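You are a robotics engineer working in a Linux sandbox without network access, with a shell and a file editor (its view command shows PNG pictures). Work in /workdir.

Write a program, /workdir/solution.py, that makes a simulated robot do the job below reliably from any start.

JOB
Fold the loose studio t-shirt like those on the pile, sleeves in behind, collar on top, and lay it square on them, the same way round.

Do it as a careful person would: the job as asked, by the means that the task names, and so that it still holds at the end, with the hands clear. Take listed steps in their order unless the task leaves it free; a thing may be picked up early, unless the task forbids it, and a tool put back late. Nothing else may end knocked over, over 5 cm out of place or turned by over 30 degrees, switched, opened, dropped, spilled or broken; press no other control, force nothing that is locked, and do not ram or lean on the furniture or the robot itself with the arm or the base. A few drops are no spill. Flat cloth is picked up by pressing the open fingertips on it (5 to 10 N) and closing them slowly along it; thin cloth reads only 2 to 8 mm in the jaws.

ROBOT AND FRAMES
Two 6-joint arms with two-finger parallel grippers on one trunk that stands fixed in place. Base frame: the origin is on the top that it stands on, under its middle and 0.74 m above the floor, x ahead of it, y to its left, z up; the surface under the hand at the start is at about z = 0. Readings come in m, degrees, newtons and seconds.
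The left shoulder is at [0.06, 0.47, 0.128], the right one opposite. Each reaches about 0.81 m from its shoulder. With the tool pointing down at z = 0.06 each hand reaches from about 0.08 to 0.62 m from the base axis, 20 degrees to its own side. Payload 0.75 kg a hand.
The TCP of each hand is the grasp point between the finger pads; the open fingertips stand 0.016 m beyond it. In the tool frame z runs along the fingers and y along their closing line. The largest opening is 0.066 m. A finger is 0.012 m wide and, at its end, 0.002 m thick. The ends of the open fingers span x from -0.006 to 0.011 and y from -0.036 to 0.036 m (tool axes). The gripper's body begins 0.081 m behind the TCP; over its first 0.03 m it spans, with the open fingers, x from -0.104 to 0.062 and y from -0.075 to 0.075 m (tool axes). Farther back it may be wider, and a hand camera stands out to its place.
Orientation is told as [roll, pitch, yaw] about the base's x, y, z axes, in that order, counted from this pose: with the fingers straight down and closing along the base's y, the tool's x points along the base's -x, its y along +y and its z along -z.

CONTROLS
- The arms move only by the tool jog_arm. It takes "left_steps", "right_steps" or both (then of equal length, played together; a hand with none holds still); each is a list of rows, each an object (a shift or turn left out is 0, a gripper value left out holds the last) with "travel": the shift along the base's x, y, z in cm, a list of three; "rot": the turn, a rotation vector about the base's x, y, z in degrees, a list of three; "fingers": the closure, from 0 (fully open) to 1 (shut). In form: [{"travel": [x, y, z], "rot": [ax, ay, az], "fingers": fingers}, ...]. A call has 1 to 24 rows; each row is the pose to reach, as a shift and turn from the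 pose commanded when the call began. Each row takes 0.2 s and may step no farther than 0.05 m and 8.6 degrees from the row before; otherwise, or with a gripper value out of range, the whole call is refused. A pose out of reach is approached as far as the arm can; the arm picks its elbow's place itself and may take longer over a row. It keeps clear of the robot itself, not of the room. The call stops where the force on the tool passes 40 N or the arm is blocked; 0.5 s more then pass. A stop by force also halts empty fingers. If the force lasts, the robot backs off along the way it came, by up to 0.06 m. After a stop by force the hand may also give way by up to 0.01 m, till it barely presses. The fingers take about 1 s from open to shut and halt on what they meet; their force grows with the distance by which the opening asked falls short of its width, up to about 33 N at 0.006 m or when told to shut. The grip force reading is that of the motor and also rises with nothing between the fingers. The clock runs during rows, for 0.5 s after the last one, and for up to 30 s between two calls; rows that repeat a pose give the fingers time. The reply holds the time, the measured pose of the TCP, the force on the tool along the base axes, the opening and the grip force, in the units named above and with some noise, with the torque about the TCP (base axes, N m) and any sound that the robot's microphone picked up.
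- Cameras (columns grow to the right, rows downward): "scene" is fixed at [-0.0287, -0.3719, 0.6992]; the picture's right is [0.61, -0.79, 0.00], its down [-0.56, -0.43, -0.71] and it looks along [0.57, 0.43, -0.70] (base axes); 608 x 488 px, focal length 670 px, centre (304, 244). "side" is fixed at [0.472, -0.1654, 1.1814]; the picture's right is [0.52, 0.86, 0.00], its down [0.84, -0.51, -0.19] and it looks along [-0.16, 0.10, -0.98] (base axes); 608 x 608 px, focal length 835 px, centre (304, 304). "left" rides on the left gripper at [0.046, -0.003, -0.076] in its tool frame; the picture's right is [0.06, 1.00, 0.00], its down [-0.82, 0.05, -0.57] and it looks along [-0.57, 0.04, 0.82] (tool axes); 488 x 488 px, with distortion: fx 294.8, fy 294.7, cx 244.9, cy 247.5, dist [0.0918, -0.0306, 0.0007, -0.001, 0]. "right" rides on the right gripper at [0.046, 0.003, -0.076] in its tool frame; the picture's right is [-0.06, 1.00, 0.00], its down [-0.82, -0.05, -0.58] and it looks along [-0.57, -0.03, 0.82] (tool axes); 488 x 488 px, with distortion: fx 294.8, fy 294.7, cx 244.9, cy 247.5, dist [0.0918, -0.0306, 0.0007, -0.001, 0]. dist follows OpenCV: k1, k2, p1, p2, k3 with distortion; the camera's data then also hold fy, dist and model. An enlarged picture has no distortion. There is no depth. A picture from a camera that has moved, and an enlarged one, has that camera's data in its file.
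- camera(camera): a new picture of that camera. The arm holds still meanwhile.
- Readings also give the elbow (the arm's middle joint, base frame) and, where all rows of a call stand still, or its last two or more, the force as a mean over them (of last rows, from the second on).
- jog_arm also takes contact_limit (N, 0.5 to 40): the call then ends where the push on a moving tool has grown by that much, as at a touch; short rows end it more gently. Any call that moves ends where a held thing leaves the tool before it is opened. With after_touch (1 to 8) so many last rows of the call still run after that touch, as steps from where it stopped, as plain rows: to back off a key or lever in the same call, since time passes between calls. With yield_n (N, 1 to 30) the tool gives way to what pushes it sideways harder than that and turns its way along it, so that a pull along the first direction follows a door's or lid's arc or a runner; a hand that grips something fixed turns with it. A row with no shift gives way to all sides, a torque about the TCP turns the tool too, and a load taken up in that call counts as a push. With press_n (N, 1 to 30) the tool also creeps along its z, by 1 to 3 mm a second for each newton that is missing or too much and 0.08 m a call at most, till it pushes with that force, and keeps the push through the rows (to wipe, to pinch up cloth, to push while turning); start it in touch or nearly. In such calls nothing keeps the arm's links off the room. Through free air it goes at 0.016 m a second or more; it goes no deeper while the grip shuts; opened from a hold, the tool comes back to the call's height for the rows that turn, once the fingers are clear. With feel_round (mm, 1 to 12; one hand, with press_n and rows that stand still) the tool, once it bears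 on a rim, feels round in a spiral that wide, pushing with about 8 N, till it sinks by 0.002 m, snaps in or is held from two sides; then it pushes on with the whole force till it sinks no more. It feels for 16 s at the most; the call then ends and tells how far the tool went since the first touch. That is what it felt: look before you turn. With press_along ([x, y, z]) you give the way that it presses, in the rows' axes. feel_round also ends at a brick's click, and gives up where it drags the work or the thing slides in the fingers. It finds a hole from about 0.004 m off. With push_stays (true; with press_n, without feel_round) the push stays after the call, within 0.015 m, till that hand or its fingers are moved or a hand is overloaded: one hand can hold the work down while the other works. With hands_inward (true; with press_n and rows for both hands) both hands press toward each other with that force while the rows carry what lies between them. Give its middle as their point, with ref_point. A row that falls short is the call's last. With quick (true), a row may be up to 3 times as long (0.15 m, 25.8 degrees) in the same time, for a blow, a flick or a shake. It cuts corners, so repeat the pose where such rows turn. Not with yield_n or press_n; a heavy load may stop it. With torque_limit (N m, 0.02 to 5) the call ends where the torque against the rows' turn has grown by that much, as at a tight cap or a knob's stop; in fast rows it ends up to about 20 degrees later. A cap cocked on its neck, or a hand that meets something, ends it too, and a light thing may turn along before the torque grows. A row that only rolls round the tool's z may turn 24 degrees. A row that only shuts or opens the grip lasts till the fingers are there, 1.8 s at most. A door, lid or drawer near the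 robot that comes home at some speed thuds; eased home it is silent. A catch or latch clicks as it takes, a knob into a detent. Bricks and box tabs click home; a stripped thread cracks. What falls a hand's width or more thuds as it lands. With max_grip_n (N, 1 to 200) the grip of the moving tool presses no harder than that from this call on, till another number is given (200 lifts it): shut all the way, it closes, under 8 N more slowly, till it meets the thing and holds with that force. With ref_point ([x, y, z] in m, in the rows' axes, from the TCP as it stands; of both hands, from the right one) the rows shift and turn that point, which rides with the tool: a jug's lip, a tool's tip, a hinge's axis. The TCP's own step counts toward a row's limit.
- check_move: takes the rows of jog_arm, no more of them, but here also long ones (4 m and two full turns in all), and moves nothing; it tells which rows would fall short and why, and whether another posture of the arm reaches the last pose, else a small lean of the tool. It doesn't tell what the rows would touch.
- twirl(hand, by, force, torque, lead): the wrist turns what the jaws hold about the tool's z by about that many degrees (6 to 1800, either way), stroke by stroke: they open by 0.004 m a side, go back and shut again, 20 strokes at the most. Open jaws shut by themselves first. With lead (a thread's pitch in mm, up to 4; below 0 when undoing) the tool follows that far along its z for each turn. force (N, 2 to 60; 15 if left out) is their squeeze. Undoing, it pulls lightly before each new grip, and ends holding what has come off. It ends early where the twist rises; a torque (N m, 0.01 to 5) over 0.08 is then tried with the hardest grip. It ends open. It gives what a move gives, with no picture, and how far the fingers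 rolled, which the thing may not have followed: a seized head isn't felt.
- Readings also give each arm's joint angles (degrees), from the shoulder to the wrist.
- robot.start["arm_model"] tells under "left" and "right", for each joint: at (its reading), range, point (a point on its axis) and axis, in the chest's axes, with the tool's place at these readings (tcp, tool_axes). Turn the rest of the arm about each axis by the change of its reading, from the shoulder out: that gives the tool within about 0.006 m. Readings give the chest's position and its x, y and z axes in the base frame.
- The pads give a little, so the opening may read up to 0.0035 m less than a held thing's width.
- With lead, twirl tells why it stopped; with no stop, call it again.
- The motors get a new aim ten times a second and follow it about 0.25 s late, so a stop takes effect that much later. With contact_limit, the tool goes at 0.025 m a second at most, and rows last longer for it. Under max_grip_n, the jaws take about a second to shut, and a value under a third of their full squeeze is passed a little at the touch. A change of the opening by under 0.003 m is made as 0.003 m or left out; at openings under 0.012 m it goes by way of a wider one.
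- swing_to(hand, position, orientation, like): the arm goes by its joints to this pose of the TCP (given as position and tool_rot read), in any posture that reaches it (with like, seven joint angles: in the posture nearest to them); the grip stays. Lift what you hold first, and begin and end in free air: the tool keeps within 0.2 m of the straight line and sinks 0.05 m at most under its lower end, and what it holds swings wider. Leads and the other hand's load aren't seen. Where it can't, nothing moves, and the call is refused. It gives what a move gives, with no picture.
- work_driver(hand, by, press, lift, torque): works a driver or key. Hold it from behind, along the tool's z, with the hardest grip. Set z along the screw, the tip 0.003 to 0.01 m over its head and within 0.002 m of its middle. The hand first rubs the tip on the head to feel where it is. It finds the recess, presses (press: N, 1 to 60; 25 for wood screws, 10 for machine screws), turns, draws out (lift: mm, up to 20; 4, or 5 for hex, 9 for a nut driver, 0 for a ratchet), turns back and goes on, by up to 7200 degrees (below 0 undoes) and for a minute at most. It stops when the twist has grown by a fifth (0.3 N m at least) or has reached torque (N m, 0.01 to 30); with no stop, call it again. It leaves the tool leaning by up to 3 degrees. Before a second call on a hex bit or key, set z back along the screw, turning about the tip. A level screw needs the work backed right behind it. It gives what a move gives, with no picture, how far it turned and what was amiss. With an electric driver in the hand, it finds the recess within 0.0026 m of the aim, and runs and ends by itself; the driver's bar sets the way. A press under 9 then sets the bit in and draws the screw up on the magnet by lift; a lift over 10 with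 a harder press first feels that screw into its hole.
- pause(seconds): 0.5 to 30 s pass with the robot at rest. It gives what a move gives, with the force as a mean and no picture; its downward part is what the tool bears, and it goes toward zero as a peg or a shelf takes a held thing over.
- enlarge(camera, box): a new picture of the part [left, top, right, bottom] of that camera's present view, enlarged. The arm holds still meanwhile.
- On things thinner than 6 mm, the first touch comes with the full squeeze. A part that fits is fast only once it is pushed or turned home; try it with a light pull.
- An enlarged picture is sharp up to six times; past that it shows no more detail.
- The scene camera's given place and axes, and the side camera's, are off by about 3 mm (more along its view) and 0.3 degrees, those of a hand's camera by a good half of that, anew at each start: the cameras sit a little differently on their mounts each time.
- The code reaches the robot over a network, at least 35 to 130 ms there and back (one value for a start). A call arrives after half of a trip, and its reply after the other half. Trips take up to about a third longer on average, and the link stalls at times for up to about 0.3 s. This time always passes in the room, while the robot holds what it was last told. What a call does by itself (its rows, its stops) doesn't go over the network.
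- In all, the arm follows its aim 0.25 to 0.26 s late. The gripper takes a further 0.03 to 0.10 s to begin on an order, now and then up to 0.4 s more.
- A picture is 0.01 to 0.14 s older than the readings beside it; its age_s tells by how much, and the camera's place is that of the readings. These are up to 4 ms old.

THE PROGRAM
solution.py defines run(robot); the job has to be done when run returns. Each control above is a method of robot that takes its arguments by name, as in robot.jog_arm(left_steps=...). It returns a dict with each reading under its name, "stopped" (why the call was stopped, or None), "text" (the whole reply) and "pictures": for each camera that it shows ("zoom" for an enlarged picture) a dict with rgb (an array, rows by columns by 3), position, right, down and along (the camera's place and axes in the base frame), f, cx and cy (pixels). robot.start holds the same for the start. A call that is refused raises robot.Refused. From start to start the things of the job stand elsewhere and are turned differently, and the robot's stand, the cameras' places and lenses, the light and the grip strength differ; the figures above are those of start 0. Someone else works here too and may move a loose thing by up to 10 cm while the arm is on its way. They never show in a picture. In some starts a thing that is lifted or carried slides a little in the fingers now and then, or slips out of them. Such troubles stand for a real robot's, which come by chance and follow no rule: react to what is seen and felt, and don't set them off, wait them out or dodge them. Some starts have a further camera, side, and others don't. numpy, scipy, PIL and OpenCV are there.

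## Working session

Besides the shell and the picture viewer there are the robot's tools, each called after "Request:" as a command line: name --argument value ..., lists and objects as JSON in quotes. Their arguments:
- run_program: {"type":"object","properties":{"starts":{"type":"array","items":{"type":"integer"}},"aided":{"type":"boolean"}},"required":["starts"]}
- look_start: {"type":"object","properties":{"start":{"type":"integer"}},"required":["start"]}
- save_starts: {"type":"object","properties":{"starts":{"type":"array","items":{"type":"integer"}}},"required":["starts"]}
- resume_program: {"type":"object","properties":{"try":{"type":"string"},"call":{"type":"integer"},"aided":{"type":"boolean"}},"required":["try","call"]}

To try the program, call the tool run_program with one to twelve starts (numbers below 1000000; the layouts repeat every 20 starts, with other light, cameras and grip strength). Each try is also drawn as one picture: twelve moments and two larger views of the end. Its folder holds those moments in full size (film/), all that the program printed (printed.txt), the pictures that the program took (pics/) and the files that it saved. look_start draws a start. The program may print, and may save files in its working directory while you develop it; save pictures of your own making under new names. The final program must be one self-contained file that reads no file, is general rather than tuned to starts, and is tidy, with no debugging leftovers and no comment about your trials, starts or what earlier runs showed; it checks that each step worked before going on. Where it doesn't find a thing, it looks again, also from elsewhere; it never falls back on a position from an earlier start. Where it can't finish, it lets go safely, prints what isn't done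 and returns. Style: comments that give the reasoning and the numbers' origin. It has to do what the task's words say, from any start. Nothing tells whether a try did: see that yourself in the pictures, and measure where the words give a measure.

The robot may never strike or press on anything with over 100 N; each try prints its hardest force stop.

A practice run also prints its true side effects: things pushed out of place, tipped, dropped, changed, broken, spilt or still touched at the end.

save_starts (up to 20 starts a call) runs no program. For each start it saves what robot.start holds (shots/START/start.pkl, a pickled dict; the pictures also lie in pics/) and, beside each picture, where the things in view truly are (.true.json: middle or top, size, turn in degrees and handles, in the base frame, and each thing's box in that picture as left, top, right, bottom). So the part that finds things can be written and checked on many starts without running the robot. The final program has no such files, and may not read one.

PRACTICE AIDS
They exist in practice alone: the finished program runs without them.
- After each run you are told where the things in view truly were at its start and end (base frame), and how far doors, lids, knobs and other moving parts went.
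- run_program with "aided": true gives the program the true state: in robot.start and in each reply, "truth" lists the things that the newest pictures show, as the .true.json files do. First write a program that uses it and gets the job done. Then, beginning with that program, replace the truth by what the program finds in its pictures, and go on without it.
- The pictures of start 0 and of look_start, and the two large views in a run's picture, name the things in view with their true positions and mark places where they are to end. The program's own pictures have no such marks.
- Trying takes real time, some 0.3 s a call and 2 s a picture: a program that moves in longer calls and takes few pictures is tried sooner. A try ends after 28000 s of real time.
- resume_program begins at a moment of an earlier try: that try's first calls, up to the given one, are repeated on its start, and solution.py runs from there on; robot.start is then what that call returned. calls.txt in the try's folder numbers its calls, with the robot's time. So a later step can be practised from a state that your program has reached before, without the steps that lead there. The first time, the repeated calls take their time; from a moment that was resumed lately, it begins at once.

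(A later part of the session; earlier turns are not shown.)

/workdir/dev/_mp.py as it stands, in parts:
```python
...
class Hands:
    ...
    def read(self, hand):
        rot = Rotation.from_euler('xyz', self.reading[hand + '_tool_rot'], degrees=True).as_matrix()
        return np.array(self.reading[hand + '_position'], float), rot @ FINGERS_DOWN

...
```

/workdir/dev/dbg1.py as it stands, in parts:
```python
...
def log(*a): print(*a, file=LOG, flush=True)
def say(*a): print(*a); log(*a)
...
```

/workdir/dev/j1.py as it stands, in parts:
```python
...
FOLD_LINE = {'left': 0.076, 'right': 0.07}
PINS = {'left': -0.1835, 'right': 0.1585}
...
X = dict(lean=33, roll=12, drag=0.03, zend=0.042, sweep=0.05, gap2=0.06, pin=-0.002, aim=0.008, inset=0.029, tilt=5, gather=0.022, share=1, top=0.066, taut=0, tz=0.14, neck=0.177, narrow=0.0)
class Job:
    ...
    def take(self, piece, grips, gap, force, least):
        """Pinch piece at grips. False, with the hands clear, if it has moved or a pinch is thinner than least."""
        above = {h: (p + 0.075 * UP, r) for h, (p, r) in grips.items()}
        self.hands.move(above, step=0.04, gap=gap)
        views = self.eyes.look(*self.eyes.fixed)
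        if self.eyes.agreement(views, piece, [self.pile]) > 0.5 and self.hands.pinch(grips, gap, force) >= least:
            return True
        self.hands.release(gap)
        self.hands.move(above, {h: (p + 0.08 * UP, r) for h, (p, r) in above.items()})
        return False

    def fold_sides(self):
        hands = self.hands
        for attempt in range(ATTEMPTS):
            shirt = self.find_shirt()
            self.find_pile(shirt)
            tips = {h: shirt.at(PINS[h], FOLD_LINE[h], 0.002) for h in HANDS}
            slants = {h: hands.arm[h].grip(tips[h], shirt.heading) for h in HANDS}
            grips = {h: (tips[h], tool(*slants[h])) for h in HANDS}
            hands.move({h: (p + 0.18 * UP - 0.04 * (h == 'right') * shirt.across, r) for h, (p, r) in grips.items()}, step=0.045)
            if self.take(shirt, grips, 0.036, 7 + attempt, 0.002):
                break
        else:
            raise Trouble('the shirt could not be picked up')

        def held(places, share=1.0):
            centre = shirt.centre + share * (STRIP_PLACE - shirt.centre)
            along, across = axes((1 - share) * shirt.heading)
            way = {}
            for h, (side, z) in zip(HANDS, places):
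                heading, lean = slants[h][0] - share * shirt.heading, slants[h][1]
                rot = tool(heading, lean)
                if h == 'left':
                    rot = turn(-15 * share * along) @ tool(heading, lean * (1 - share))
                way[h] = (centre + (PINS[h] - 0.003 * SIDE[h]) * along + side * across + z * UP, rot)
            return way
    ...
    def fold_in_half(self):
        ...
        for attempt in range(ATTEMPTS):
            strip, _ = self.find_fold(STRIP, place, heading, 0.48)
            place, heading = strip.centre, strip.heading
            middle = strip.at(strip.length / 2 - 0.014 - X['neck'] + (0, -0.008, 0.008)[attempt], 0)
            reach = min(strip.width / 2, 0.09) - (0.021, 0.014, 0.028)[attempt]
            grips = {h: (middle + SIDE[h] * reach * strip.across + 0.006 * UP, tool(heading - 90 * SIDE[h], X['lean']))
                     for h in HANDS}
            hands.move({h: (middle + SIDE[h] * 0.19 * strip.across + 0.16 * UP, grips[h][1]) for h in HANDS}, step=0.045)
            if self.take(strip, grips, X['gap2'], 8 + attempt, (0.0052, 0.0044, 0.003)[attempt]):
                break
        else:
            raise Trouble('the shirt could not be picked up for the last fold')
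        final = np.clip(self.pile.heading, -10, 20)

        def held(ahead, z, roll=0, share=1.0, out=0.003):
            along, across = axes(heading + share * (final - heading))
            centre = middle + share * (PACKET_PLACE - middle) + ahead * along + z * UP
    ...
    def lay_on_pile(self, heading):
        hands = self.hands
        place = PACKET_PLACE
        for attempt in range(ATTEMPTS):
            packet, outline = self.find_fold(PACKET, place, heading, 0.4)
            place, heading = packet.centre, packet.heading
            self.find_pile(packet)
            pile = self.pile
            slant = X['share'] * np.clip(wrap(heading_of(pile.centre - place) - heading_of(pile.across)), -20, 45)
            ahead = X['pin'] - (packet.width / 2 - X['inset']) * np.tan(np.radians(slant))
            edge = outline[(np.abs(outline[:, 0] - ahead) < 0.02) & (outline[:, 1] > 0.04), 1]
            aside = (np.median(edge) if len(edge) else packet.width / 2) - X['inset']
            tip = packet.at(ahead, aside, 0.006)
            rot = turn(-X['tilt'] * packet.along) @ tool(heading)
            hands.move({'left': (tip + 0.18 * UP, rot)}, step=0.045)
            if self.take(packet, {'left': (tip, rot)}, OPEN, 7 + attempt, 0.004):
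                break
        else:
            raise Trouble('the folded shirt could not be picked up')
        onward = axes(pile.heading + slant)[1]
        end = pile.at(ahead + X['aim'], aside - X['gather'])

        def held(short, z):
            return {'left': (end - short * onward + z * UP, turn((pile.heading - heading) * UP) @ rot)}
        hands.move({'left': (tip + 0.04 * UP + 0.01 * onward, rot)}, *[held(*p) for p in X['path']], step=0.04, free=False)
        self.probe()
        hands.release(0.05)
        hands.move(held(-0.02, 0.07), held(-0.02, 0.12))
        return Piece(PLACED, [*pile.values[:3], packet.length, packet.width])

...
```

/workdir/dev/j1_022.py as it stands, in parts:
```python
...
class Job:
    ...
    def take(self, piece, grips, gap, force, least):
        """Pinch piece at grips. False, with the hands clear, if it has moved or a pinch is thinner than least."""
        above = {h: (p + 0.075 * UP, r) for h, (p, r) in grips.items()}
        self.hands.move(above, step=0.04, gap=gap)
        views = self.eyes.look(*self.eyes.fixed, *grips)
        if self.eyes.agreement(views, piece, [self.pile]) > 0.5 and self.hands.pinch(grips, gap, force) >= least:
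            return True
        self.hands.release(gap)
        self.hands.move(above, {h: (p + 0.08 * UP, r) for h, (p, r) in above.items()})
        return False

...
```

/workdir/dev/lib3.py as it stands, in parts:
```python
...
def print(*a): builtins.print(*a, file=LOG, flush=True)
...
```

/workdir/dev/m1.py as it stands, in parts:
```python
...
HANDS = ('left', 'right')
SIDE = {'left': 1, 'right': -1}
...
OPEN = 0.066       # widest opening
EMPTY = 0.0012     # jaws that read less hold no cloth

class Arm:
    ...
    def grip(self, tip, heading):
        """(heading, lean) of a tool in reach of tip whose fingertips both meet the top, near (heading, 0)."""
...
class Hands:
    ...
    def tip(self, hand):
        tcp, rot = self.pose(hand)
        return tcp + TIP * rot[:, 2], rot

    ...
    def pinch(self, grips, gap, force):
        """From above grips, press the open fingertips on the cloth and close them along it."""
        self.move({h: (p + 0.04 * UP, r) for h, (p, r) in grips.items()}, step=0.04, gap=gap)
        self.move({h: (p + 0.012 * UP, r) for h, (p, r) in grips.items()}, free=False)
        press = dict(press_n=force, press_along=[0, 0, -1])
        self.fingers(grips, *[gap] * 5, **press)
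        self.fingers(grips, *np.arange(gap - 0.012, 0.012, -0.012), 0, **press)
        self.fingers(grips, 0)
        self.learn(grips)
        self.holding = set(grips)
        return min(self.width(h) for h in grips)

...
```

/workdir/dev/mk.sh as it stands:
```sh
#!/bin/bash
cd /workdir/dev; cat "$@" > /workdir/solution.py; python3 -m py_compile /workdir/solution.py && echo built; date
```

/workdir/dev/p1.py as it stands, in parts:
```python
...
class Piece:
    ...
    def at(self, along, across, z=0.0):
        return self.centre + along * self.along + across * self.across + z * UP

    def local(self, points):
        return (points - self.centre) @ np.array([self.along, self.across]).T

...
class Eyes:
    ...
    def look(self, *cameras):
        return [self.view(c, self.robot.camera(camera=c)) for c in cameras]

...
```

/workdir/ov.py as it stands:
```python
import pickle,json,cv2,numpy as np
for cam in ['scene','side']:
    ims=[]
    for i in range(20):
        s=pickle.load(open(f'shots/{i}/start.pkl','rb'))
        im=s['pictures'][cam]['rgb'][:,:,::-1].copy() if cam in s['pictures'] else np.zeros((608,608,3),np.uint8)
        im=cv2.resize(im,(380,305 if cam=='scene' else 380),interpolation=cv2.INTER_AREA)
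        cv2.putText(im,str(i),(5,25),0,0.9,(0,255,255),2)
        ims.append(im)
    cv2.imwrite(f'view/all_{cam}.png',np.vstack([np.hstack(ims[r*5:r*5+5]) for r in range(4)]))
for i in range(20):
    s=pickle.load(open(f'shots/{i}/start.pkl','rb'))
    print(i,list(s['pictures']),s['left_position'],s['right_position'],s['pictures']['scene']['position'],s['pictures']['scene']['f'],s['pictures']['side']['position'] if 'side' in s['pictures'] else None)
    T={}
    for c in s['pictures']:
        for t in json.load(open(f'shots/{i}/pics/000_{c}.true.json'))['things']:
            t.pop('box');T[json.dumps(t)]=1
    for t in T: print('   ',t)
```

View /workdir/view/m.png

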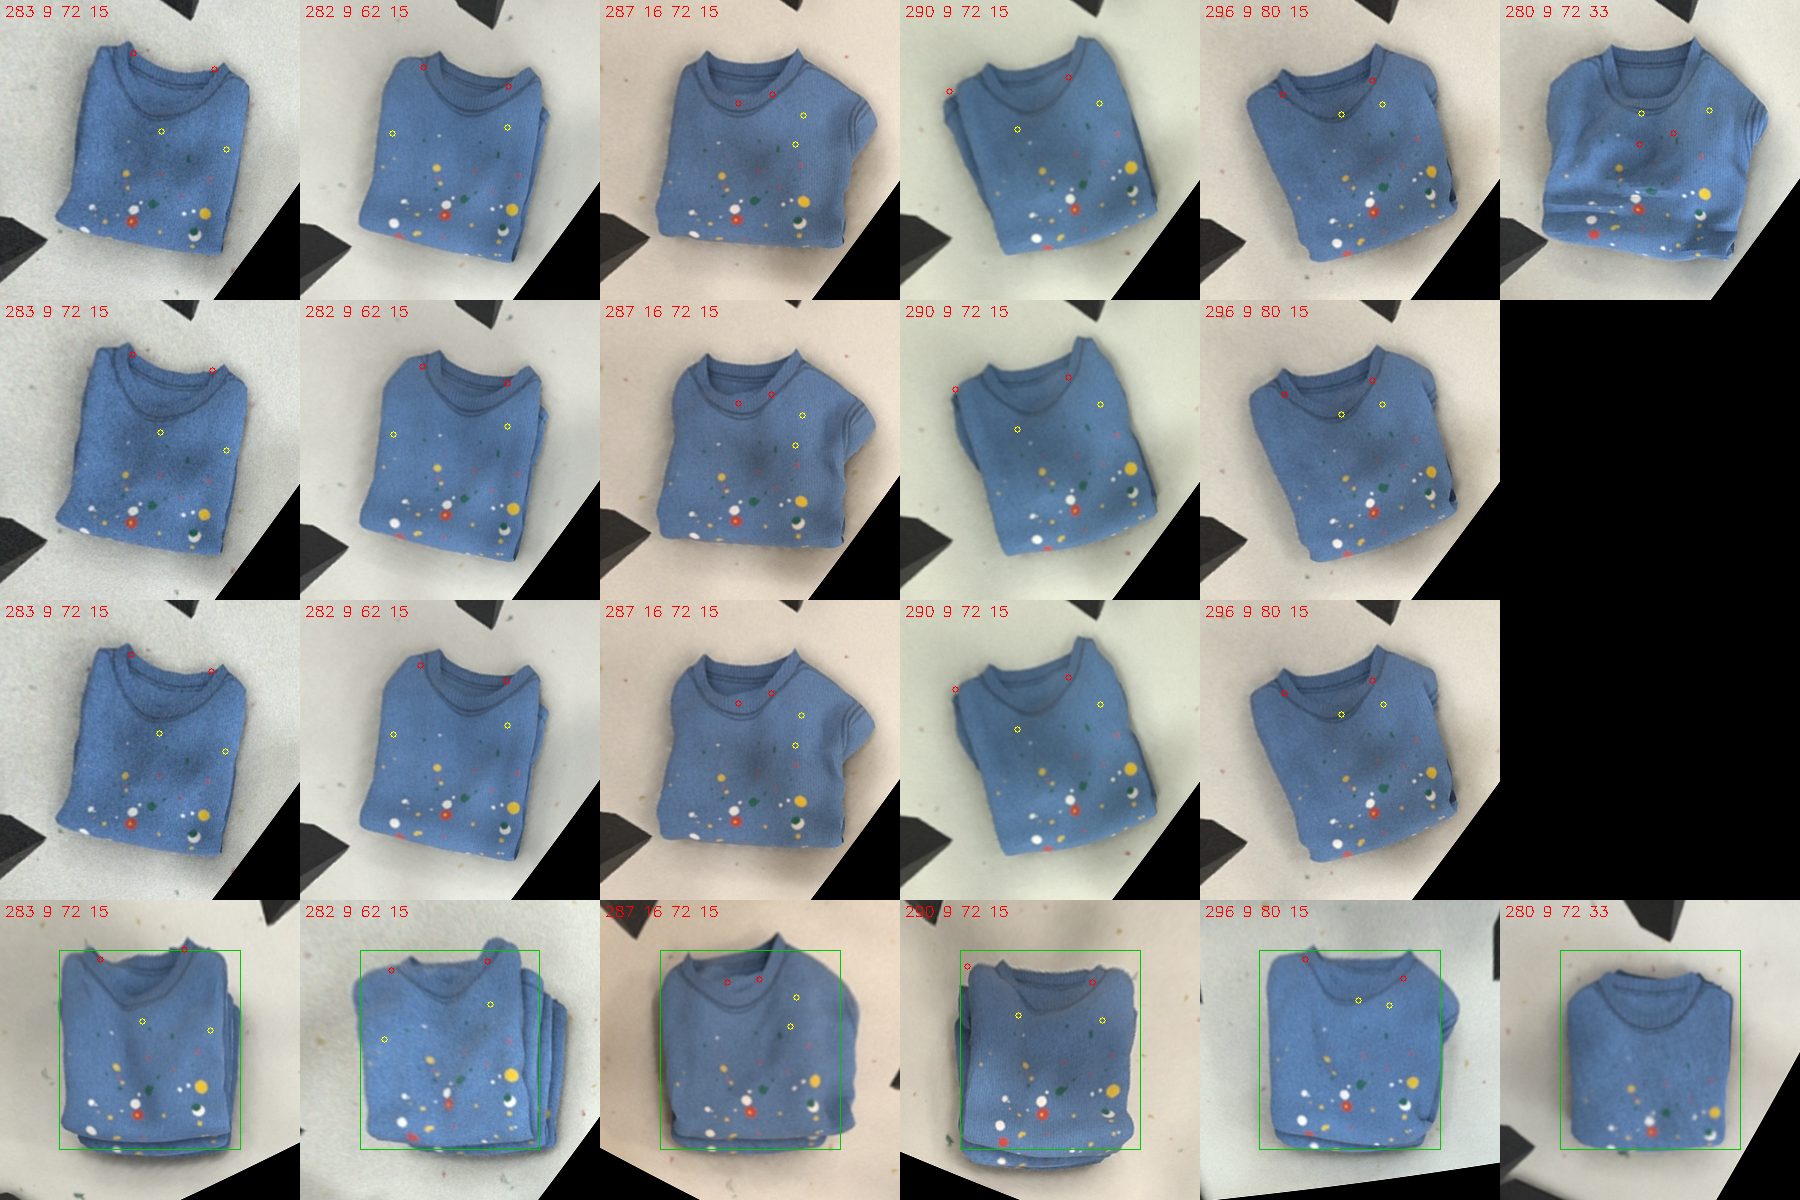

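```bash
cd /workdir/dev; N=400 PER=4 python3 ov.py 023 280,287,293,292 0.22 right:strip0:0.335,-0.07,0.005 scene:take1:R right:strip-1:0.335,-0.07,0.005 2>/dev/null; for s in 280 287 293 292 283; do echo $s; grep -E -A1 '^grip|^pinch' ../runs/023_start$s/log.txt | grep -v '^t=\|^--\|^agree' | head -7 | cut -c1-150; grep -A8 '^pinch' ../runs/023_start$s/log.txt | grep '^t=' | head -4 | cut -c1-200; done
```

```text
280
grip [ 228 -143    2] -45 28
grip [556 -47   2] 0 28
pinch 0.0036 0.0059
   tips [ 6 -3  9] [ 1  2 10]
pinch 0.0039 0.0043
   tips [ 2 -3  6] [1 2 6]
pinch 0.0041 0.0048
t=33.5 left [149  20 350] err=[ -4   7 -13] w=0.0018 q=[78. 13. 51.  1. 99. 32.] right [497  20 350] err=[-4 -1 -9] w=0.0028 q=[ 57.  27.  50. -37.  51.  75.]
t=38.1 left [ 149 -222  118] err=[ 2 -4  0] w=0.0018 q=[83. 49. 42.  1. 49. 33.] right [ 497 -203  137] err=[ 0 -1  2] w=0.0028 q=[ 38.  16.  87. -19.  58.  45.]
t=40.7 left [149 -38  33] err=[-2  1 -1] w=0.0018 q=[80. 29. 86.  1. 52. 30.] right [497 -35  40] err=[ 0  0 -1] w=0.0028 q=[ 52.  46.  57. -23.  63.  60.]
t=41.7 left [149  -9  16] err=[1 0 1] w=0.0018 q=[79. 26. 95.  2. 47. 27.] right [497 -11  16] err=[2 0 1] w=0.0028 q=[ 53.  53.  48. -23.  65.  60.]
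287
grip [ 213 -143    2] -40 24
grip [ 553 -105    2] 0 16
pinch 0.0028 0.0034
   tips [ 7 -2  9] [1 2 1]
pinch 0.0038 0.004
   tips [ 2 -2  6] [0 2 2]
pinch 0.0038 0.0041
t=30.6 left [149  20 350] err=[-4  6 -9] w=0.0026 q=[ 78.  15.  47.  -1. 104.  37.] right [497  20 350] err=[-2  0 -8] w=0.0032 q=[ 53.  27.  46. -18.  52.  67.]
t=35.2 left [ 149 -218  111] err=[ 1  1 -1] w=0.0025 q=[82. 50. 42. -0. 53. 38.] right [ 497 -199  130] err=[ 0 -2  4] w=0.0031 q=[34. 22. 74. -7. 72. 41.]
t=38.2 left [149 -41  32] err=[-1 -2  0] w=0.0025 q=[79. 32. 82. -0. 56. 35.] right [497 -38  39] err=[-2 -1  2] w=0.0031 q=[ 48.  50.  45. -10.  74.  55.]
t=39.2 left [149 -12  16] err=[-1  0  1] w=0.0026 q=[78. 28. 92.  1. 51. 33.] right [497 -14  16] err=[2 2 2] w=0.0031 q=[ 50.  53.  44. -11.  67.  58.]
293
grip [207 -84   2] 0 8
grip [549 -76   2] 0 20
pinch 0.0046 0.0049
   tips [ 0 -6  5] [2 7 3]
pinch 0.0049 0.0067
   tips [ 1 -4  4] [0 3 3]
pinch 0.0 0.007
t=28.3 left [149  20 350] err=[ 1  7 -7] w=0.0038 q=[ 79.  13.  49.  -2. 101.  78.] right [497  20 350] err=[-5 -5 -8] w=0.0043 q=[ 55.  25.  50. -27.  50.  72.]
t=33.0 left [ 149 -222  118] err=[ 1 -1  3] w=0.0038 q=[84. 47. 44. -2. 48. 81.] right [ 497 -203  137] err=[0 0 1] w=0.0043 q=[ 36.  20.  79. -11.  68.  42.]
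t=35.6 left [149 -38  33] err=[-1 -3 -6] w=0.0038 q=[81. 29. 86. -1. 52. 78.] right [497 -35  40] err=[2 1 2] w=0.0043 q=[ 49.  50.  45. -14.  72.  56.]
t=36.5 left [149  -9  16] err=[0 0 1] w=0.0038 q=[80. 24. 96. -1. 46. 77.] right [497 -11  16] err=[ 0 -1  0] w=0.0046 q=[ 51.  53.  46. -16.  66.  60.]
292
grip [ 168 -140    2] -35 24
grip [ 508 -104    2] 0 4
pinch 0.003 0.0035
   tips [ 3 -6  2] [ 1  4 -3]
pinch 0.0075 0.0077
   tips [ 2 -5  3] [1 2 2]
t=25.0 left [149  20 350] err=[ 0  7 -9] w=0.003 q=[77. 12. 51.  5. 98. 40.] right [497  20 350] err=[-3  0 -7] w=0.0035 q=[50. 28. 43. -6. 53. 56.]
t=29.9 left [ 149 -222  118] err=[ 3 -3  0] w=0.003 q=[82. 47. 44.  5. 46. 42.] right [ 497 -203  137] err=[-1 -2  1] w=0.0035 q=[33. 30. 60. -2. 87. 35.]
t=32.5 left [149 -38  33] err=[-2  0 -1] w=0.0027 q=[79. 28. 87.  6. 50. 38.] right [497 -35  40] err=[-1 -2  0] w=0.0035 q=[46. 48. 49. -3. 68. 50.]
t=33.7 left [149  -9  16] err=[-1  1  0] w=0.0027 q=[78. 24. 97.  6. 44. 37.] right [497 -11  16] err=[0 2 0] w=0.0035 q=[48. 54. 42. -3. 67. 51.]
283
grip [238 -35   2] 0 0
grip [580 -15   2] 30 32
pinch 0.0033 0.004
   tips [ 1 -1  3] [2 2 6]
pinch 0.0076 0.0073
   tips [ 0 -4  5] [2 3 4]
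pinch 0.0096
t=26.6 left [149  20 350] err=[ 0  1 -6] w=0.0033 q=[ 78.  15.  46.   3. 102.  80.] right [497  20 350] err=[ -5  -1 -12] w=0.0026 q=[ 54.  25.  51. -19.  46.  31.]
t=31.3 left [ 149 -222  118] err=[5 2 2] w=0.0033 q=[82. 47. 44.  2. 49. 82.] right [ 497 -203  137] err=[0 0 3] w=0.0026 q=[32. 11. 96. -2. 42.  2.]
t=34.0 left [149 -38  33] err=[-3 -1 -3] w=0.0033 q=[80. 29. 86.  3. 52. 80.] right [497 -35  40] err=[-1  0 -3] w=0.0026 q=[ 49.  37.  74. -16.  39.  27.]
t=35.0 left [149  -9  16] err=[0 0 1] w=0.0033 q=[79. 25. 95.  4. 47. 78.] right [497 -11  16] err=[1 0 1] w=0.0026 q=[ 51.  42.  69. -17.  39.  29.]
```

View /workdir/view/m.png

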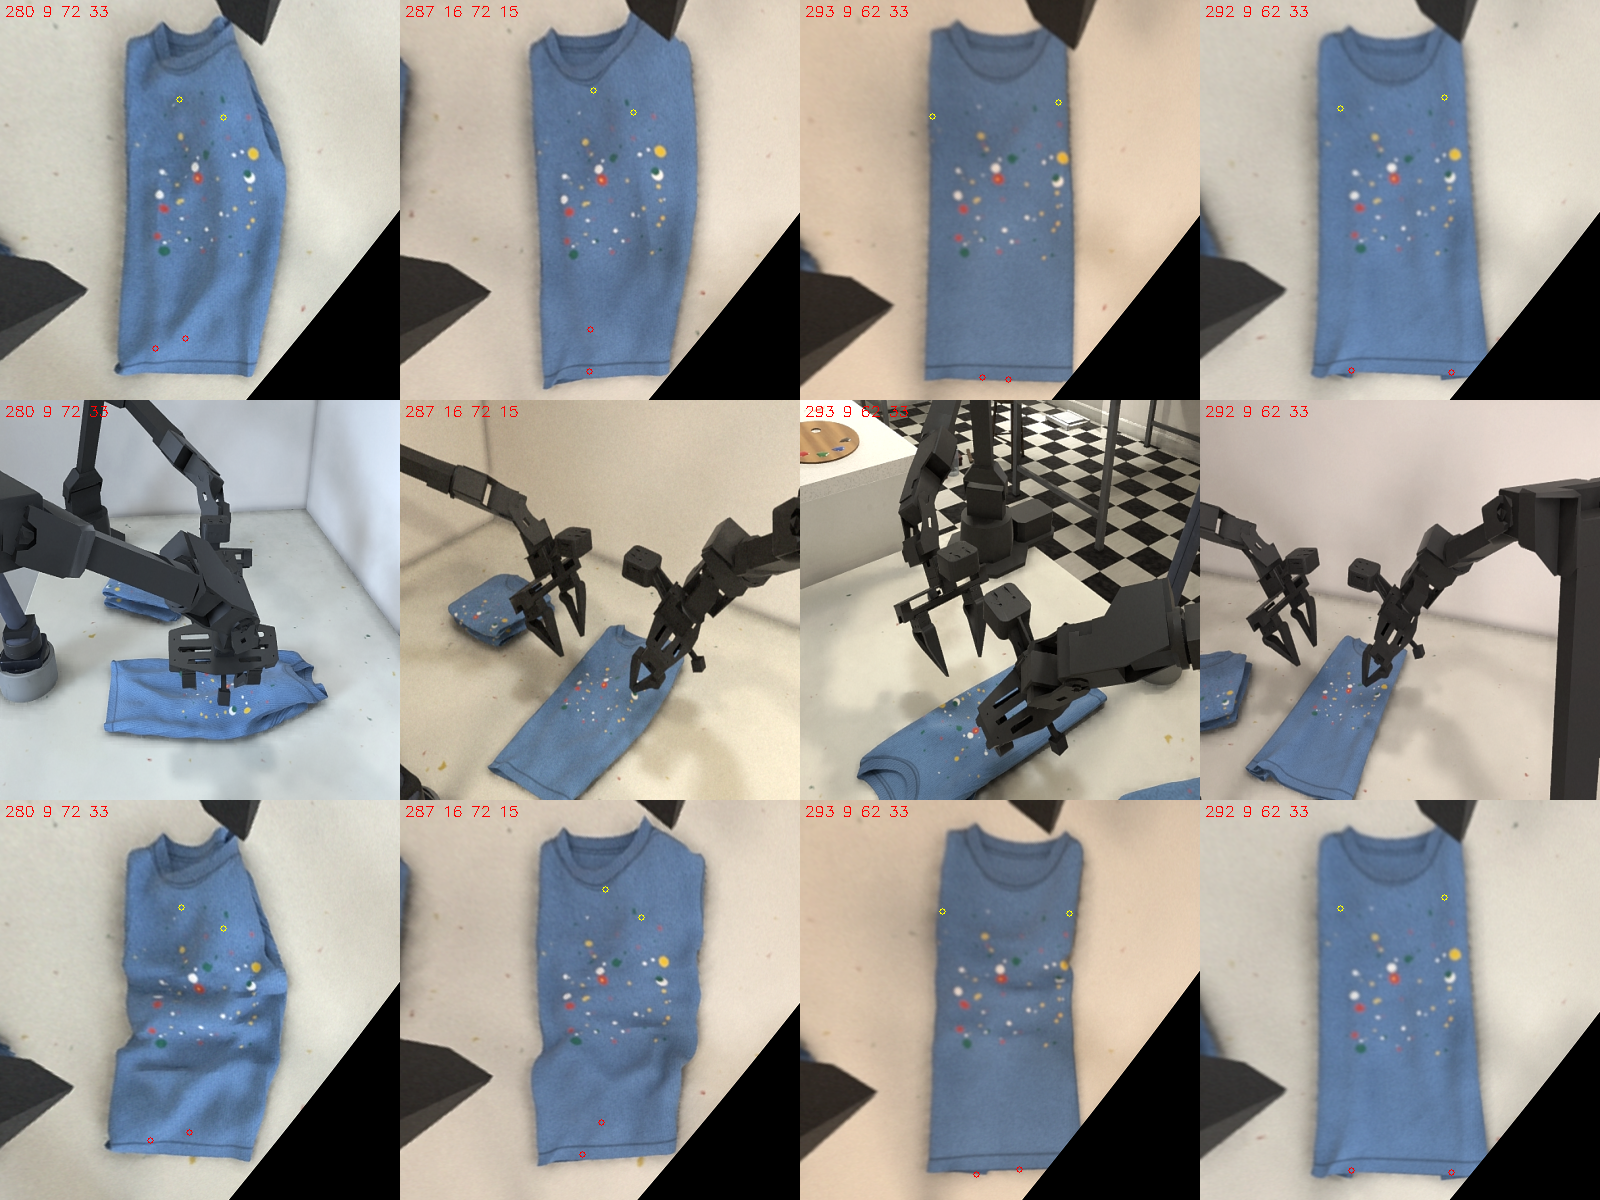

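```bash
cd /workdir/dev; cat > pn.py <<'E'
import re,glob,sys,numpy as np
for pre in sys.argv[1:]:
  for f in sorted(glob.glob(f'/workdir/runs/{pre}_start*')):
    L=open(f+'/log.txt').read().split('\n'); i=[k for k,l in enumerate(L) if l.startswith('S ')]
    if not i: continue
    A=L[:i[0]]; g=[l.split(']')[1].split() for l in A if l.startswith('grip')][-2:]
    k=[k for k,l in enumerate(A) if l.startswith('pinch')][-1]
    w=[re.findall(r'w=([\d.]+)',l) for l in A[k:] if l.startswith('t=')][:4]
    print(f[-3:],int(f.split('start')[-1])%20,L[0][:16].ljust(12),'slant',*[x[0].rjust(3)+'/'+x[1].ljust(2) for x in g],A[k][6:].ljust(14),'->',*w[0],'->',*w[3],A[k+1][8:].replace('  ',' '),L[i[0]],[l[6:] for l in L[i[0]:] if l.startswith('pinch')][:1])
E
python3 pn.py 022 023
```

```text
260 0 1 105 1      slant -45/28   0/28 0.0029 0.003   -> 0.0027 0.003 -> 0.0027 0.003 [ 6 -3 9] [0 1 7] S 390 152 ['0.0065 0.0068']
261 1 1 125 1      slant   0/0   30/32 0.005 0.0043   -> 0.0049 0.0041 -> 0.0047 0.0043 [ 2 0 -1] [4 3 4] S 382 144 []
262 2 1 105 0      slant   0/-12   0/8  0.0029 0.0032  -> 0.0029 0.0032 -> 0.0029 0.0032 [-1 -1 4] [ 1 2 -3] S 379 173 ['0.0079 0.0061']
263 3 0.5 125 1    slant   0/0   30/32 0.0051 0.0039  -> 0.003 0.0037 -> 0.003 0.0037 [ 1 -1 3] [3 0 7] S 380 140 ['0.0062 0.0071']
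264 4 1 105 0      slant   0/0    0/20 0.0037 0.005   -> 0.0037 0.0047 -> 0.0034 0.0047 [ 3 -4 2] [0 2 1] S 385 170 ['0.0077 0.0071']
266 6 1 125 1      slant   0/-12   0/16 0.0046 0.0042  -> 0.0044 0.004 -> 0.0042 0.004 [ 1 -1 4] [ 2 6 -2] S 380 144 ['0.0065 0.0063']
267 7 1 105 1      slant -35/28   0/20 0.0025 0.0049  -> 0.0025 0.0043 -> 0.0024 0.0043 [ 5 -2 12] [3 1 3] S 383 152 ['0.0064 0.0071']
270 10 0.5 125 0    slant -15/20   0/28 0.0046 0.0035  -> 0.003 0.0035 -> 0.003 0.0035 [ 3 -3 5] [2 2 2] S 383 172 ['0.0051 0.0059']
272 12 1 125 1      slant -40/20   0/4  0.0029 0.0032  -> 0.0025 0.0031 -> 0.0023 0.0029 [ 3 -4 0] [ 3 5 -4] S 380 155 ['0.0061 0.0076']
273 13 0.5 105 0    slant   0/4    0/20 0.0031 0.004   -> 0.0026 0.0037 -> 0.0024 0.0037 [ 1 -3 7] [4 3 5] S 384 159 ['0.0066 0.0044']
275 15 0.5 105 0    slant   0/-4   0/24 0.0042 0.0049  -> 0.0038 0.003 -> 0.0038 0.003 [ 0 0 -1] [4 1 6] S 386 151 ['0.0065 0.0072']
276 16 1 105 0      slant   0/0    0/16 0.0046 0.0046  -> 0.0046 0.0043 -> 0.0043 0.0041 [-1 -2 3] [2 3 3] S 383 153 ['0.0062 0.0078']
280 0 9 72 33      slant -45/28   0/28 0.0036 0.0059  -> 0.0018 0.0028 -> 0.0018 0.0028 [ 6 -3 9] [ 1 2 10] S 378 164 ['0.0039 0.0043']
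281 1 16 72 33     slant   0/0   25/32 0.0047 0.0031  -> 0.0044 0.0029 -> 0.0044 0.0029 [ 1 -1 4] [3 4 9] S 386 132 ['0.0081 0.0073']
282 2 9 62 15      slant   0/-12   0/4  0.0052 0.0044  -> 0.0048 0.0036 -> 0.0032 0.0016 [-1 -2 -1] [ 3 4 -3] S 381 150 ['0.0076 0.0068']
283 3 9 72 15      slant   0/0   30/32 0.0033 0.004   -> 0.0033 0.0026 -> 0.0033 0.0026 [ 1 -1 3] [2 2 6] S 385 158 ['0.0076 0.0073']
284 4 9 72 33      slant   0/0    0/20 0.0033 0.0031  -> 0.0033 0.0031 -> 0.0031 0.0029 [ 2 -3 1] [2 2 1] S 384 156 ['0.007 0.0068']
286 6 9 80 33      slant   0/-12   0/16 0.0049 0.0043  -> 0.0045 0.0042 -> 0.0043 0.0042 [-1 -2 4] [ 2 5 -2] S 384 150 ['0.0078 0.0069']
287 7 16 72 15     slant -40/24   0/16 0.0028 0.0034  -> 0.0026 0.0032 -> 0.0026 0.0031 [ 7 -2 9] [1 2 1] S 386 170 ['0.0038 0.004']
290 10 9 72 15      slant -15/20   0/28 0.0044 0.0048  -> 0.0042 0.0044 -> 0.0042 0.0044 [ 2 -4 2] [3 1 2] S 383 155 ['0.0073 0.0075']
292 12 9 62 33      slant -35/24   0/4  0.003 0.0035   -> 0.003 0.0035 -> 0.0027 0.0035 [ 3 -6 2] [ 1 4 -3] S 379 168 ['0.0075 0.0077']
293 13 9 62 33      slant   0/8    0/20 0.0046 0.0049  -> 0.0038 0.0043 -> 0.0038 0.0046 [ 0 -6 5] [2 7 3] S 388 154 ['0.0049 0.0067']
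295 15 16 62 33     slant   0/-4   0/24 0.005 0.0043   -> 0.0048 0.0042 -> 0.0047 0.0043 [ 1 0 -1] [1 3 8] S 383 152 ['0.0067 0.0074']
296 16 9 80 15      slant   0/0    0/16 0.0062 0.0042  -> 0.0035 0.004 -> 0.0033 0.004 [ 0 -1 5] [2 2 1] S 384 155 ['0.007 0.0066']
```

```bash
cd /workdir/dev; cp j1_022.py j1.py; python3 - <<'E'
s=open('j1.py').read()
s=s.replace("views = self.eyes.look(*self.eyes.fixed, *grips)","views = self.eyes.look(*self.eyes.fixed)")
s=s.replace('''            tips = {h: shirt.at(PINS[h], FOLD_LINE[h], 0.002) for h in HANDS}
            slants = {h: hands.arm[h].grip(tips[h], shirt.heading) for h in HANDS}
''','''            slants = {h: hands.arm[h].grip(shirt.at(PINS[h], FOLD_LINE[h], 0.002), shirt.heading) for h in HANDS}
            spread = {h: SIDE[h] * X['gap1'] / 2 * abs(np.sin(np.radians(slants[h][0] - shirt.heading))) for h in HANDS}
            tips = {h: shirt.at(PINS[h] + spread[h], FOLD_LINE[h], 0.002) for h in HANDS}
''')
s=s.replace("if self.take(shirt, grips, 0.036, 7 + attempt, 0.002):","if self.take(shirt, grips, X['gap1'], X['f1'], 0.002):")
s=s.replace("""        def held(places, share=1.0):
""","""        pins = {h: shirt.local(hands.tip(h)[0])[0] + 0.5 * spread[h] for h in HANDS}

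        def held(places, share=1.0):
""")
s=s.replace("(PINS[h] - 0.003 * SIDE[h]) * along","(pins[h] - 0.002 * SIDE[h]) * along")
s=s.replace("X['gap2'], 8 + attempt,","X['gap2'], X['f2'],").replace("OPEN, 7 + attempt, 0.004","OPEN, X['f3'], 0.004")
open('j1.py','w').write(s)
s=open('m1.py').read()
s=s.replace("*np.arange(gap - 0.012, 0.012, -0.012), 0","*np.arange(gap - STRIDE[0], 0.012, -STRIDE[0]), 0").replace("EMPTY = 0.0012 ","STRIDE = [0.012]\nEMPTY = 0.0012 ")
open('m1.py','w').write(s)
E
cat > x1.py <<'E'

def vary(k):
    import os; log(os.getcwd(), os.listdir('.'), os.listdir('..')[:5])
    A, B, C = (50, 10, 4), (50, 7, 12), (36, 10, 4)
    gap, f, stride = {0: A, 1: B, 13: A, 3: C, 2: A, 15: B, 6: C, 4: B, 7: B, 12: C, 10: C, 16: A}.get(k, A)
    say(gap, f, stride); z = 0.11; n = 8 + (gap - 36) / 2; STRIDE[0] = stride / 1000
    X.update(share=0.7, path=[(0.2, 0.075), (0.13, z - 0.012), (0.07, z), (0.03, z), (0.005, 0.085), (0, 0.06)], narrow=np.array([n, n + 1]) / 1000,
             taut=0.035, top=0.095, gap1=gap / 1000, f1=f, f2=max(f, 8), f3=f)
E
./mk.sh m1.py p1.py j1.py dbg1.py x1.py; OMP_NUM_THREADS=1 timeout 500 python3 fake2.py 0 2 7 12 2>&1 | tail -30
```

```text
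built
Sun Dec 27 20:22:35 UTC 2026
0 94
2 98
7 88
12 90
```

Request:
run_program --starts '[300,301,313,303,302,315,306,304,307,312,310,316]' --aided true

```text
start 300: the program ran to its end; ended at 63 s after 39 calls; force stops 0; side effects: smock is still touched; picture: runs/024_start300/film.png
truly, at the start (base frame, m): blue studio t-shirt middle [0.431, -0.164, 0.002], its own corners (two of the hem, then the upper outer ends) [[0.192, -0.079, 0.002], [0.279, -0.367, 0.002], [0.595, -0.355, 0.003], [0.462, 0.086, 0.003]], the middle of its top edge [0.604, -0.112, 0.002], 100% lying open; folded blue t-shirt middle [0.231, 0.238, 0.03], turned -111.0 degrees; folded blue t-shirt middle [0.231, 0.229, 0.01], turned -114.0 degrees
truly, at the end (base frame, m): blue studio t-shirt middle [0.346, -0.082, 0.012], its own corners (two of the hem, then the upper outer ends) [[0.164, -0.015, 0.002], [0.177, -0.074, 0.002], [0.449, -0.022, 0.002], [0.398, -0.153, 0.016]], the middle of its top edge [0.497, -0.114, 0.002], 43% lying open; folded blue t-shirt middle [0.231, 0.229, 0.01], turned -114.0 degrees; folded blue t-shirt middle [0.231, 0.238, 0.03], turned -111.0 degrees
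50 10 4
pinch 0.0051 0.0051
S 383 150
pinch 0.0064 0.0077
NOTE 63.4 stopped in row 2 (left hand): the held thing left the tool; the commanded pose i []
Not done: the cloth slipped from the left hand

start 301: the program ran to its end; ended at 124 s after 76 calls; force stops 0; side effects: none; picture: runs/024_start301/film.png
truly, at the start (base frame, m): blue studio t-shirt middle [0.427, -0.1, 0.002], its own corners (two of the hem, then the upper outer ends) [[0.212, 0.036, 0.002], [0.233, -0.264, 0.003], [0.544, -0.322, 0.003], [0.512, 0.137, 0.003]], the middle of its top edge [0.607, -0.087, 0.002], 100% lying open; folded blue t-shirt middle [0.249, 0.219, 0.03], turned -107.0 degrees; folded blue t-shirt middle [0.249, 0.21, 0.01], turned -110.0 degrees
truly, at the end (base frame, m): blue studio t-shirt middle [0.243, 0.214, 0.053], its own corners (two of the hem, then the upper outer ends) [[0.326, 0.248, 0.042], [0.33, 0.163, 0.048], [0.303, 0.208, 0.053], [0.257, 0.156, 0.055]], the middle of its top edge [0.334, 0.192, 0.049], 27% lying open; folded blue t-shirt middle [0.249, 0.219, 0.03], turned -107.0 degrees; folded blue t-shirt middle [0.249, 0.21, 0.01], turned -110.0 degrees
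50 7 12
pinch 0.0041 0.0044
S 384 153
pinch 0.0065 0.0071
P 187 171
pinch 0.0095
true [-83  75][-90 -80][  68 -103][77 75] neck [89 -1] top [76] pile [0]

start 313: the program ran to its end; ended at 128 s after 76 calls; force stops 0; side effects: none; picture: runs/024_start313/film.png
truly, at the start (base frame, m): blue studio t-shirt middle [0.398, -0.153, 0.002], its own corners (two of the hem, then the upper outer ends) [[0.187, -0.01, 0.002], [0.199, -0.311, 0.002], [0.507, -0.379, 0.003], [0.49, 0.081, 0.003]], the middle of its top edge [0.578, -0.146, 0.002], 100% lying open; folded blue t-shirt middle [0.223, 0.242, 0.03], turned -113.0 degrees; folded blue t-shirt middle [0.222, 0.233, 0.01], turned -116.0 degrees
truly, at the end (base frame, m): blue studio t-shirt middle [0.204, 0.235, 0.053], its own corners (two of the hem, then the upper outer ends) [[0.298, 0.218, 0.042], [0.269, 0.154, 0.048], [0.259, 0.245, 0.053], [0.182, 0.176, 0.056]], the middle of its top edge [0.282, 0.186, 0.048], 26% lying open; folded blue t-shirt middle [0.223, 0.242, 0.03], turned -113.0 degrees; folded blue t-shirt middle [0.222, 0.233, 0.01], turned -116.0 degrees
50 10 4
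pinch 0.0052 0.0049
S 386 159
pinch 0.0076 0.0086
P 186 177
pinch 0.0085
true [-81  81][-111  -68][  48 -115][90 37] neck [ 76 -28] top [76] pile [0]

start 303: the program ran to its end; ended at 120 s after 74 calls; force stops 0; side effects: none; picture: runs/024_start303/film.png
truly, at the start (base frame, m): blue studio t-shirt middle [0.431, -0.099, 0.002], its own corners (two of the hem, then the upper outer ends) [[0.215, 0.037, 0.002], [0.237, -0.264, 0.002], [0.548, -0.321, 0.003], [0.515, 0.138, 0.003]], the middle of its top edge [0.61, -0.085, 0.002], 100% lying open; folded blue t-shirt middle [0.255, 0.233, 0.03], turned -102.0 degrees; folded blue t-shirt middle [0.257, 0.225, 0.01], turned -104.0 degrees
truly, at the end (base frame, m): blue studio t-shirt middle [0.249, 0.225, 0.052], its own corners (two of the hem, then the upper outer ends) [[0.321, 0.266, 0.042], [0.314, 0.159, 0.046], [0.301, 0.215, 0.046], [0.308, 0.182, 0.048]], the middle of its top edge [0.349, 0.195, 0.046], 29% lying open; folded blue t-shirt middle [0.255, 0.233, 0.03], turned -102.0 degrees; folded blue t-shirt middle [0.257, 0.225, 0.01], turned -104.0 degrees
36 10 4
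pinch 0.0068 0.0028
S 380 151
pinch 0.0082 0.0082
P 196 181
pinch 0.0088
true [-91  71][-99 -75][  60 -113][81 82] neck [100 -18] top [77] pile [0]

start 302: the program ran to its end; ended at 128 s after 76 calls; force stops 0; side effects: none; picture: runs/024_start302/film.png
truly, at the start (base frame, m): blue studio t-shirt middle [0.302, -0.11, 0.002], its own corners (two of the hem, then the upper outer ends) [[0.106, 0.053, 0.002], [0.088, -0.248, 0.002], [0.388, -0.346, 0.003], [0.417, 0.113, 0.003]], the middle of its top edge [0.482, -0.121, 0.002], 100% lying open; folded blue t-shirt middle [0.308, 0.332, 0.03], turned -111.0 degrees; folded blue t-shirt middle [0.307, 0.323, 0.01], turned -113.0 degrees
truly, at the end (base frame, m): blue studio t-shirt middle [0.296, 0.328, 0.053], its own corners (two of the hem, then the upper outer ends) [[0.388, 0.362, 0.043], [0.334, 0.264, 0.047], [0.344, 0.318, 0.045], [0.351, 0.293, 0.05]], the middle of its top edge [0.399, 0.3, 0.043], 31% lying open; folded blue t-shirt middle [0.308, 0.332, 0.03], turned -111.0 degrees; folded blue t-shirt middle [0.307, 0.323, 0.01], turned -113.0 degrees
50 10 4
pinch 0.0047 0.0047
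S 375 149
pinch 0.0078 0.0074
P 196 176
pinch 0.0074
true [-94  71][-100  -81][ 90 -92][54 96] neck [96  3] top [74] pile [0]

start 315: the program ran to its end; ended at 122 s after 76 calls; force stops 0; side effects: none; picture: runs/024_start315/film.png
truly, at the start (base frame, m): blue studio t-shirt middle [0.349, -0.095, 0.002], its own corners (two of the hem, then the upper outer ends) [[0.143, 0.054, 0.002], [0.145, -0.247, 0.002], [0.452, -0.324, 0.003], [0.448, 0.136, 0.003]], the middle of its top edge [0.529, -0.093, 0.002], 100% lying open; folded blue t-shirt middle [0.355, 0.353, 0.03], turned -117.0 degrees; folded blue t-shirt middle [0.352, 0.344, 0.01], turned -119.0 degrees
truly, at the end (base frame, m): blue studio t-shirt middle [0.35, 0.355, 0.052], its own corners (two of the hem, then the upper outer ends) [[0.44, 0.358, 0.045], [0.402, 0.264, 0.046], [0.392, 0.353, 0.046], [0.398, 0.304, 0.049]], the middle of its top edge [0.435, 0.312, 0.043], 29% lying open; folded blue t-shirt middle [0.355, 0.353, 0.03], turned -117.0 degrees; folded blue t-shirt middle [0.352, 0.344, 0.01], turned -119.0 degrees
50 7 12
pinch 0.0042 0.0049
S 385 155
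pinch 0.008 0.0065
P 189 180
pinch 0.0091
true [-92  74][-95 -81][ 77 -94][ 71 103] neck [90  0] top [74] pile [0]

start 306: the program ran to its end; ended at 138 s after 76 calls; force stops 0; side effects: none; picture: runs/024_start306/film.png
truly, at the start (base frame, m): blue studio t-shirt middle [0.32, -0.099, 0.002], its own corners (two of the hem, then the upper outer ends) [[0.107, 0.04, 0.002], [0.124, -0.261, 0.003], [0.434, -0.323, 0.003], [0.407, 0.137, 0.003]], the middle of its top edge [0.5, -0.088, 0.002], 100% lying open; folded blue t-shirt middle [0.148, 0.265, 0.03], turned -81.0 degrees; folded blue t-shirt middle [0.155, 0.263, 0.01], turned -84.0 degrees
truly, at the end (base frame, m): blue studio t-shirt middle [0.158, 0.27, 0.052], its own corners (two of the hem, then the upper outer ends) [[0.232, 0.314, 0.048], [0.231, 0.235, 0.05], [0.206, 0.28, 0.046], [0.217, 0.251, 0.056]], the middle of its top edge [0.253, 0.293, 0.028], 30% lying open; folded blue t-shirt middle [0.148, 0.265, 0.03], turned -81.0 degrees; folded blue t-shirt middle [0.155, 0.263, 0.01], turned -84.0 degrees
36 10 4
pinch 0.0034 0.0051
S 383 155
pinch 0.0083 0.0075
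P 189 183
NOTE 97.9 stopped in row 8 (left hand): the held thing left the tool; the commanded pose i []
pinch 0.0078
true [98 93][-71  92][-84 -74][ 83 -99] neck [108  11] top [73] pile [0]

start 304: the program ran to its end; ended at 121 s after 76 calls; force stops 0; side effects: none; picture: runs/024_start304/film.png
truly, at the start (base frame, m): blue studio t-shirt middle [0.379, -0.144, 0.002], its own corners (two of the hem, then the upper outer ends) [[0.163, -0.008, 0.002], [0.185, -0.309, 0.002], [0.496, -0.366, 0.003], [0.463, 0.093, 0.003]], the middle of its top edge [0.558, -0.13, 0.002], 100% lying open; folded blue t-shirt middle [0.168, 0.162, 0.03], turned -70.0 degrees; folded blue t-shirt middle [0.175, 0.161, 0.01], turned -73.0 degrees
truly, at the end (base frame, m): blue studio t-shirt middle [0.164, 0.159, 0.052], its own corners (two of the hem, then the upper outer ends) [[0.198, 0.248, 0.045], [0.26, 0.144, 0.046], [0.21, 0.187, 0.047], [0.232, 0.16, 0.048]], the middle of its top edge [0.254, 0.185, 0.043], 29% lying open; folded blue t-shirt middle [0.168, 0.162, 0.03], turned -70.0 degrees; folded blue t-shirt middle [0.175, 0.161, 0.01], turned -73.0 degrees
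50 7 12
pinch 0.0046 0.005
S 382 148
NOTE 59.9 stopped in row 4 (right hand): the held thing left the tool; the commanded pose  []
pinch 0.0073 0.0071
P 185 178
pinch 0.0086
true [78 94][-89  80][-89 -80][ 81 -94] neck [89 -8] top [73] pile [0]

start 307: the program ran to its end; ended at 117 s after 76 calls; force stops 0; side effects: none; picture: runs/024_start307/film.png
truly, at the start (base frame, m): blue studio t-shirt middle [0.412, -0.194, 0.002], its own corners (two of the hem, then the upper outer ends) [[0.19, -0.07, 0.002], [0.227, -0.369, 0.002], [0.54, -0.41, 0.003], [0.483, 0.046, 0.003]], the middle of its top edge [0.591, -0.172, 0.002], 100% lying open; folded blue t-shirt middle [0.419, 0.239, 0.03], turned -92.0 degrees; folded blue t-shirt middle [0.425, 0.232, 0.01], turned -95.0 degrees
truly, at the end (base frame, m): blue studio t-shirt middle [0.419, 0.237, 0.051], its own corners (two of the hem, then the upper outer ends) [[0.512, 0.329, 0.024], [0.501, 0.199, 0.049], [0.466, 0.28, 0.047], [0.431, 0.179, 0.056]], the middle of its top edge [0.515, 0.213, 0.043], 29% lying open; folded blue t-shirt middle [0.419, 0.239, 0.03], turned -92.0 degrees; folded blue t-shirt middle [0.425, 0.232, 0.01], turned -95.0 degrees
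50 7 12
pinch 0.0036 0.0059
S 378 149
pinch 0.0062 0.0069
P 184 176
pinch 0.0083
true [-70  82][-97 -61][  78 -103][97 90] neck [ 97 -23] top [72] pile [0]

start 312: the program ran to its end; ended at 114 s after 74 calls; force stops 0; side effects: none; picture: runs/024_start312/film.png
truly, at the start (base frame, m): blue studio t-shirt middle [0.37, -0.194, 0.002], its own corners (two of the hem, then the upper outer ends) [[0.149, -0.068, 0.002], [0.183, -0.368, 0.002], [0.496, -0.411, 0.003], [0.444, 0.046, 0.003]], the middle of its top edge [0.549, -0.174, 0.002], 100% lying open; folded blue t-shirt middle [0.264, 0.213, 0.03], turned -59.0 degrees; folded blue t-shirt middle [0.271, 0.21, 0.01], turned -62.0 degrees
truly, at the end (base frame, m): blue studio t-shirt middle [0.256, 0.206, 0.052], its own corners (two of the hem, then the upper outer ends) [[0.275, 0.317, 0.046], [0.333, 0.202, 0.045], [0.292, 0.254, 0.044], [0.315, 0.181, 0.055]], the middle of its top edge [0.346, 0.268, 0.042], 30% lying open; folded blue t-shirt middle [0.264, 0.213, 0.03], turned -59.0 degrees; folded blue t-shirt middle [0.271, 0.21, 0.01], turned -62.0 degrees
36 10 4
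pinch 0.003 0.0032
S 377 153
pinch 0.0074 0.0075
P 193 173
NOTE 83.1 stopped in row 9 (left hand): the held thing left the tool; the commanded pose i []
pinch 0.008
true [88 81][-88  87][-105  -74][ 88 -88] neck [99  5] top [74] pile [0]

start 310: the program ran to its end; ended at 122 s after 76 calls; force stops 0; side effects: none; picture: runs/024_start310/film.png
truly, at the start (base frame, m): blue studio t-shirt middle [0.42, -0.146, 0.002], its own corners (two of the hem, then the upper outer ends) [[0.193, -0.032, 0.002], [0.242, -0.328, 0.002], [0.557, -0.357, 0.003], [0.481, 0.097, 0.003]], the middle of its top edge [0.597, -0.116, 0.002], 100% lying open; folded blue t-shirt middle [0.24, 0.257, 0.03], turned -55.0 degrees; folded blue t-shirt middle [0.247, 0.251, 0.01], turned -58.0 degrees
truly, at the end (base frame, m): blue studio t-shirt middle [0.238, 0.249, 0.052], its own corners (two of the hem, then the upper outer ends) [[0.271, 0.357, 0.046], [0.354, 0.245, 0.044], [0.248, 0.305, 0.046], [0.294, 0.241, 0.062]], the middle of its top edge [0.327, 0.297, 0.042], 29% lying open; folded blue t-shirt middle [0.243, 0.253, 0.03], turned -55.0 degrees; folded blue t-shirt middle [0.25, 0.247, 0.01], turned -58.0 degrees
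36 10 4
pinch 0.0058 0.0065
S 385 158
pinch 0.0076 0.0081
P 190 176
pinch 0.0097
true [84 83][-89  78][-92 -79][  73 -102] neck [ 94 -12] top [72] pile [0]

start 316: the program ran to its end; ended at 126 s after 76 calls; force stops 0; side effects: none; picture: runs/024_start316/film.png
truly, at the start (base frame, m): blue studio t-shirt middle [0.35, -0.132, 0.002], its own corners (two of the hem, then the upper outer ends) [[0.133, 0.002, 0.002], [0.158, -0.298, 0.002], [0.469, -0.353, 0.003], [0.432, 0.106, 0.003]], the middle of its top edge [0.529, -0.117, 0.002], 100% lying open; folded blue t-shirt middle [0.325, 0.286, 0.03], turned -68.0 degrees; folded blue t-shirt middle [0.332, 0.287, 0.01], turned -70.0 degrees
truly, at the end (base frame, m): blue studio t-shirt middle [0.325, 0.285, 0.052], its own corners (two of the hem, then the upper outer ends) [[0.395, 0.378, 0.042], [0.413, 0.265, 0.047], [0.369, 0.306, 0.046], [0.377, 0.257, 0.056]], the middle of its top edge [0.417, 0.326, 0.041], 29% lying open; folded blue t-shirt middle [0.325, 0.286, 0.03], turned -68.0 degrees; folded blue t-shirt middle [0.332, 0.287, 0.01], turned -70.0 degrees
50 10 4
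pinch 0.0038 0.0054
S 384 155
pinch 0.0086 0.0076
P 181 179
pinch 0.0086
true [97 87][-73  88][-92 -73][  69 -100] neck [100   3] top [77] pile [0]
```

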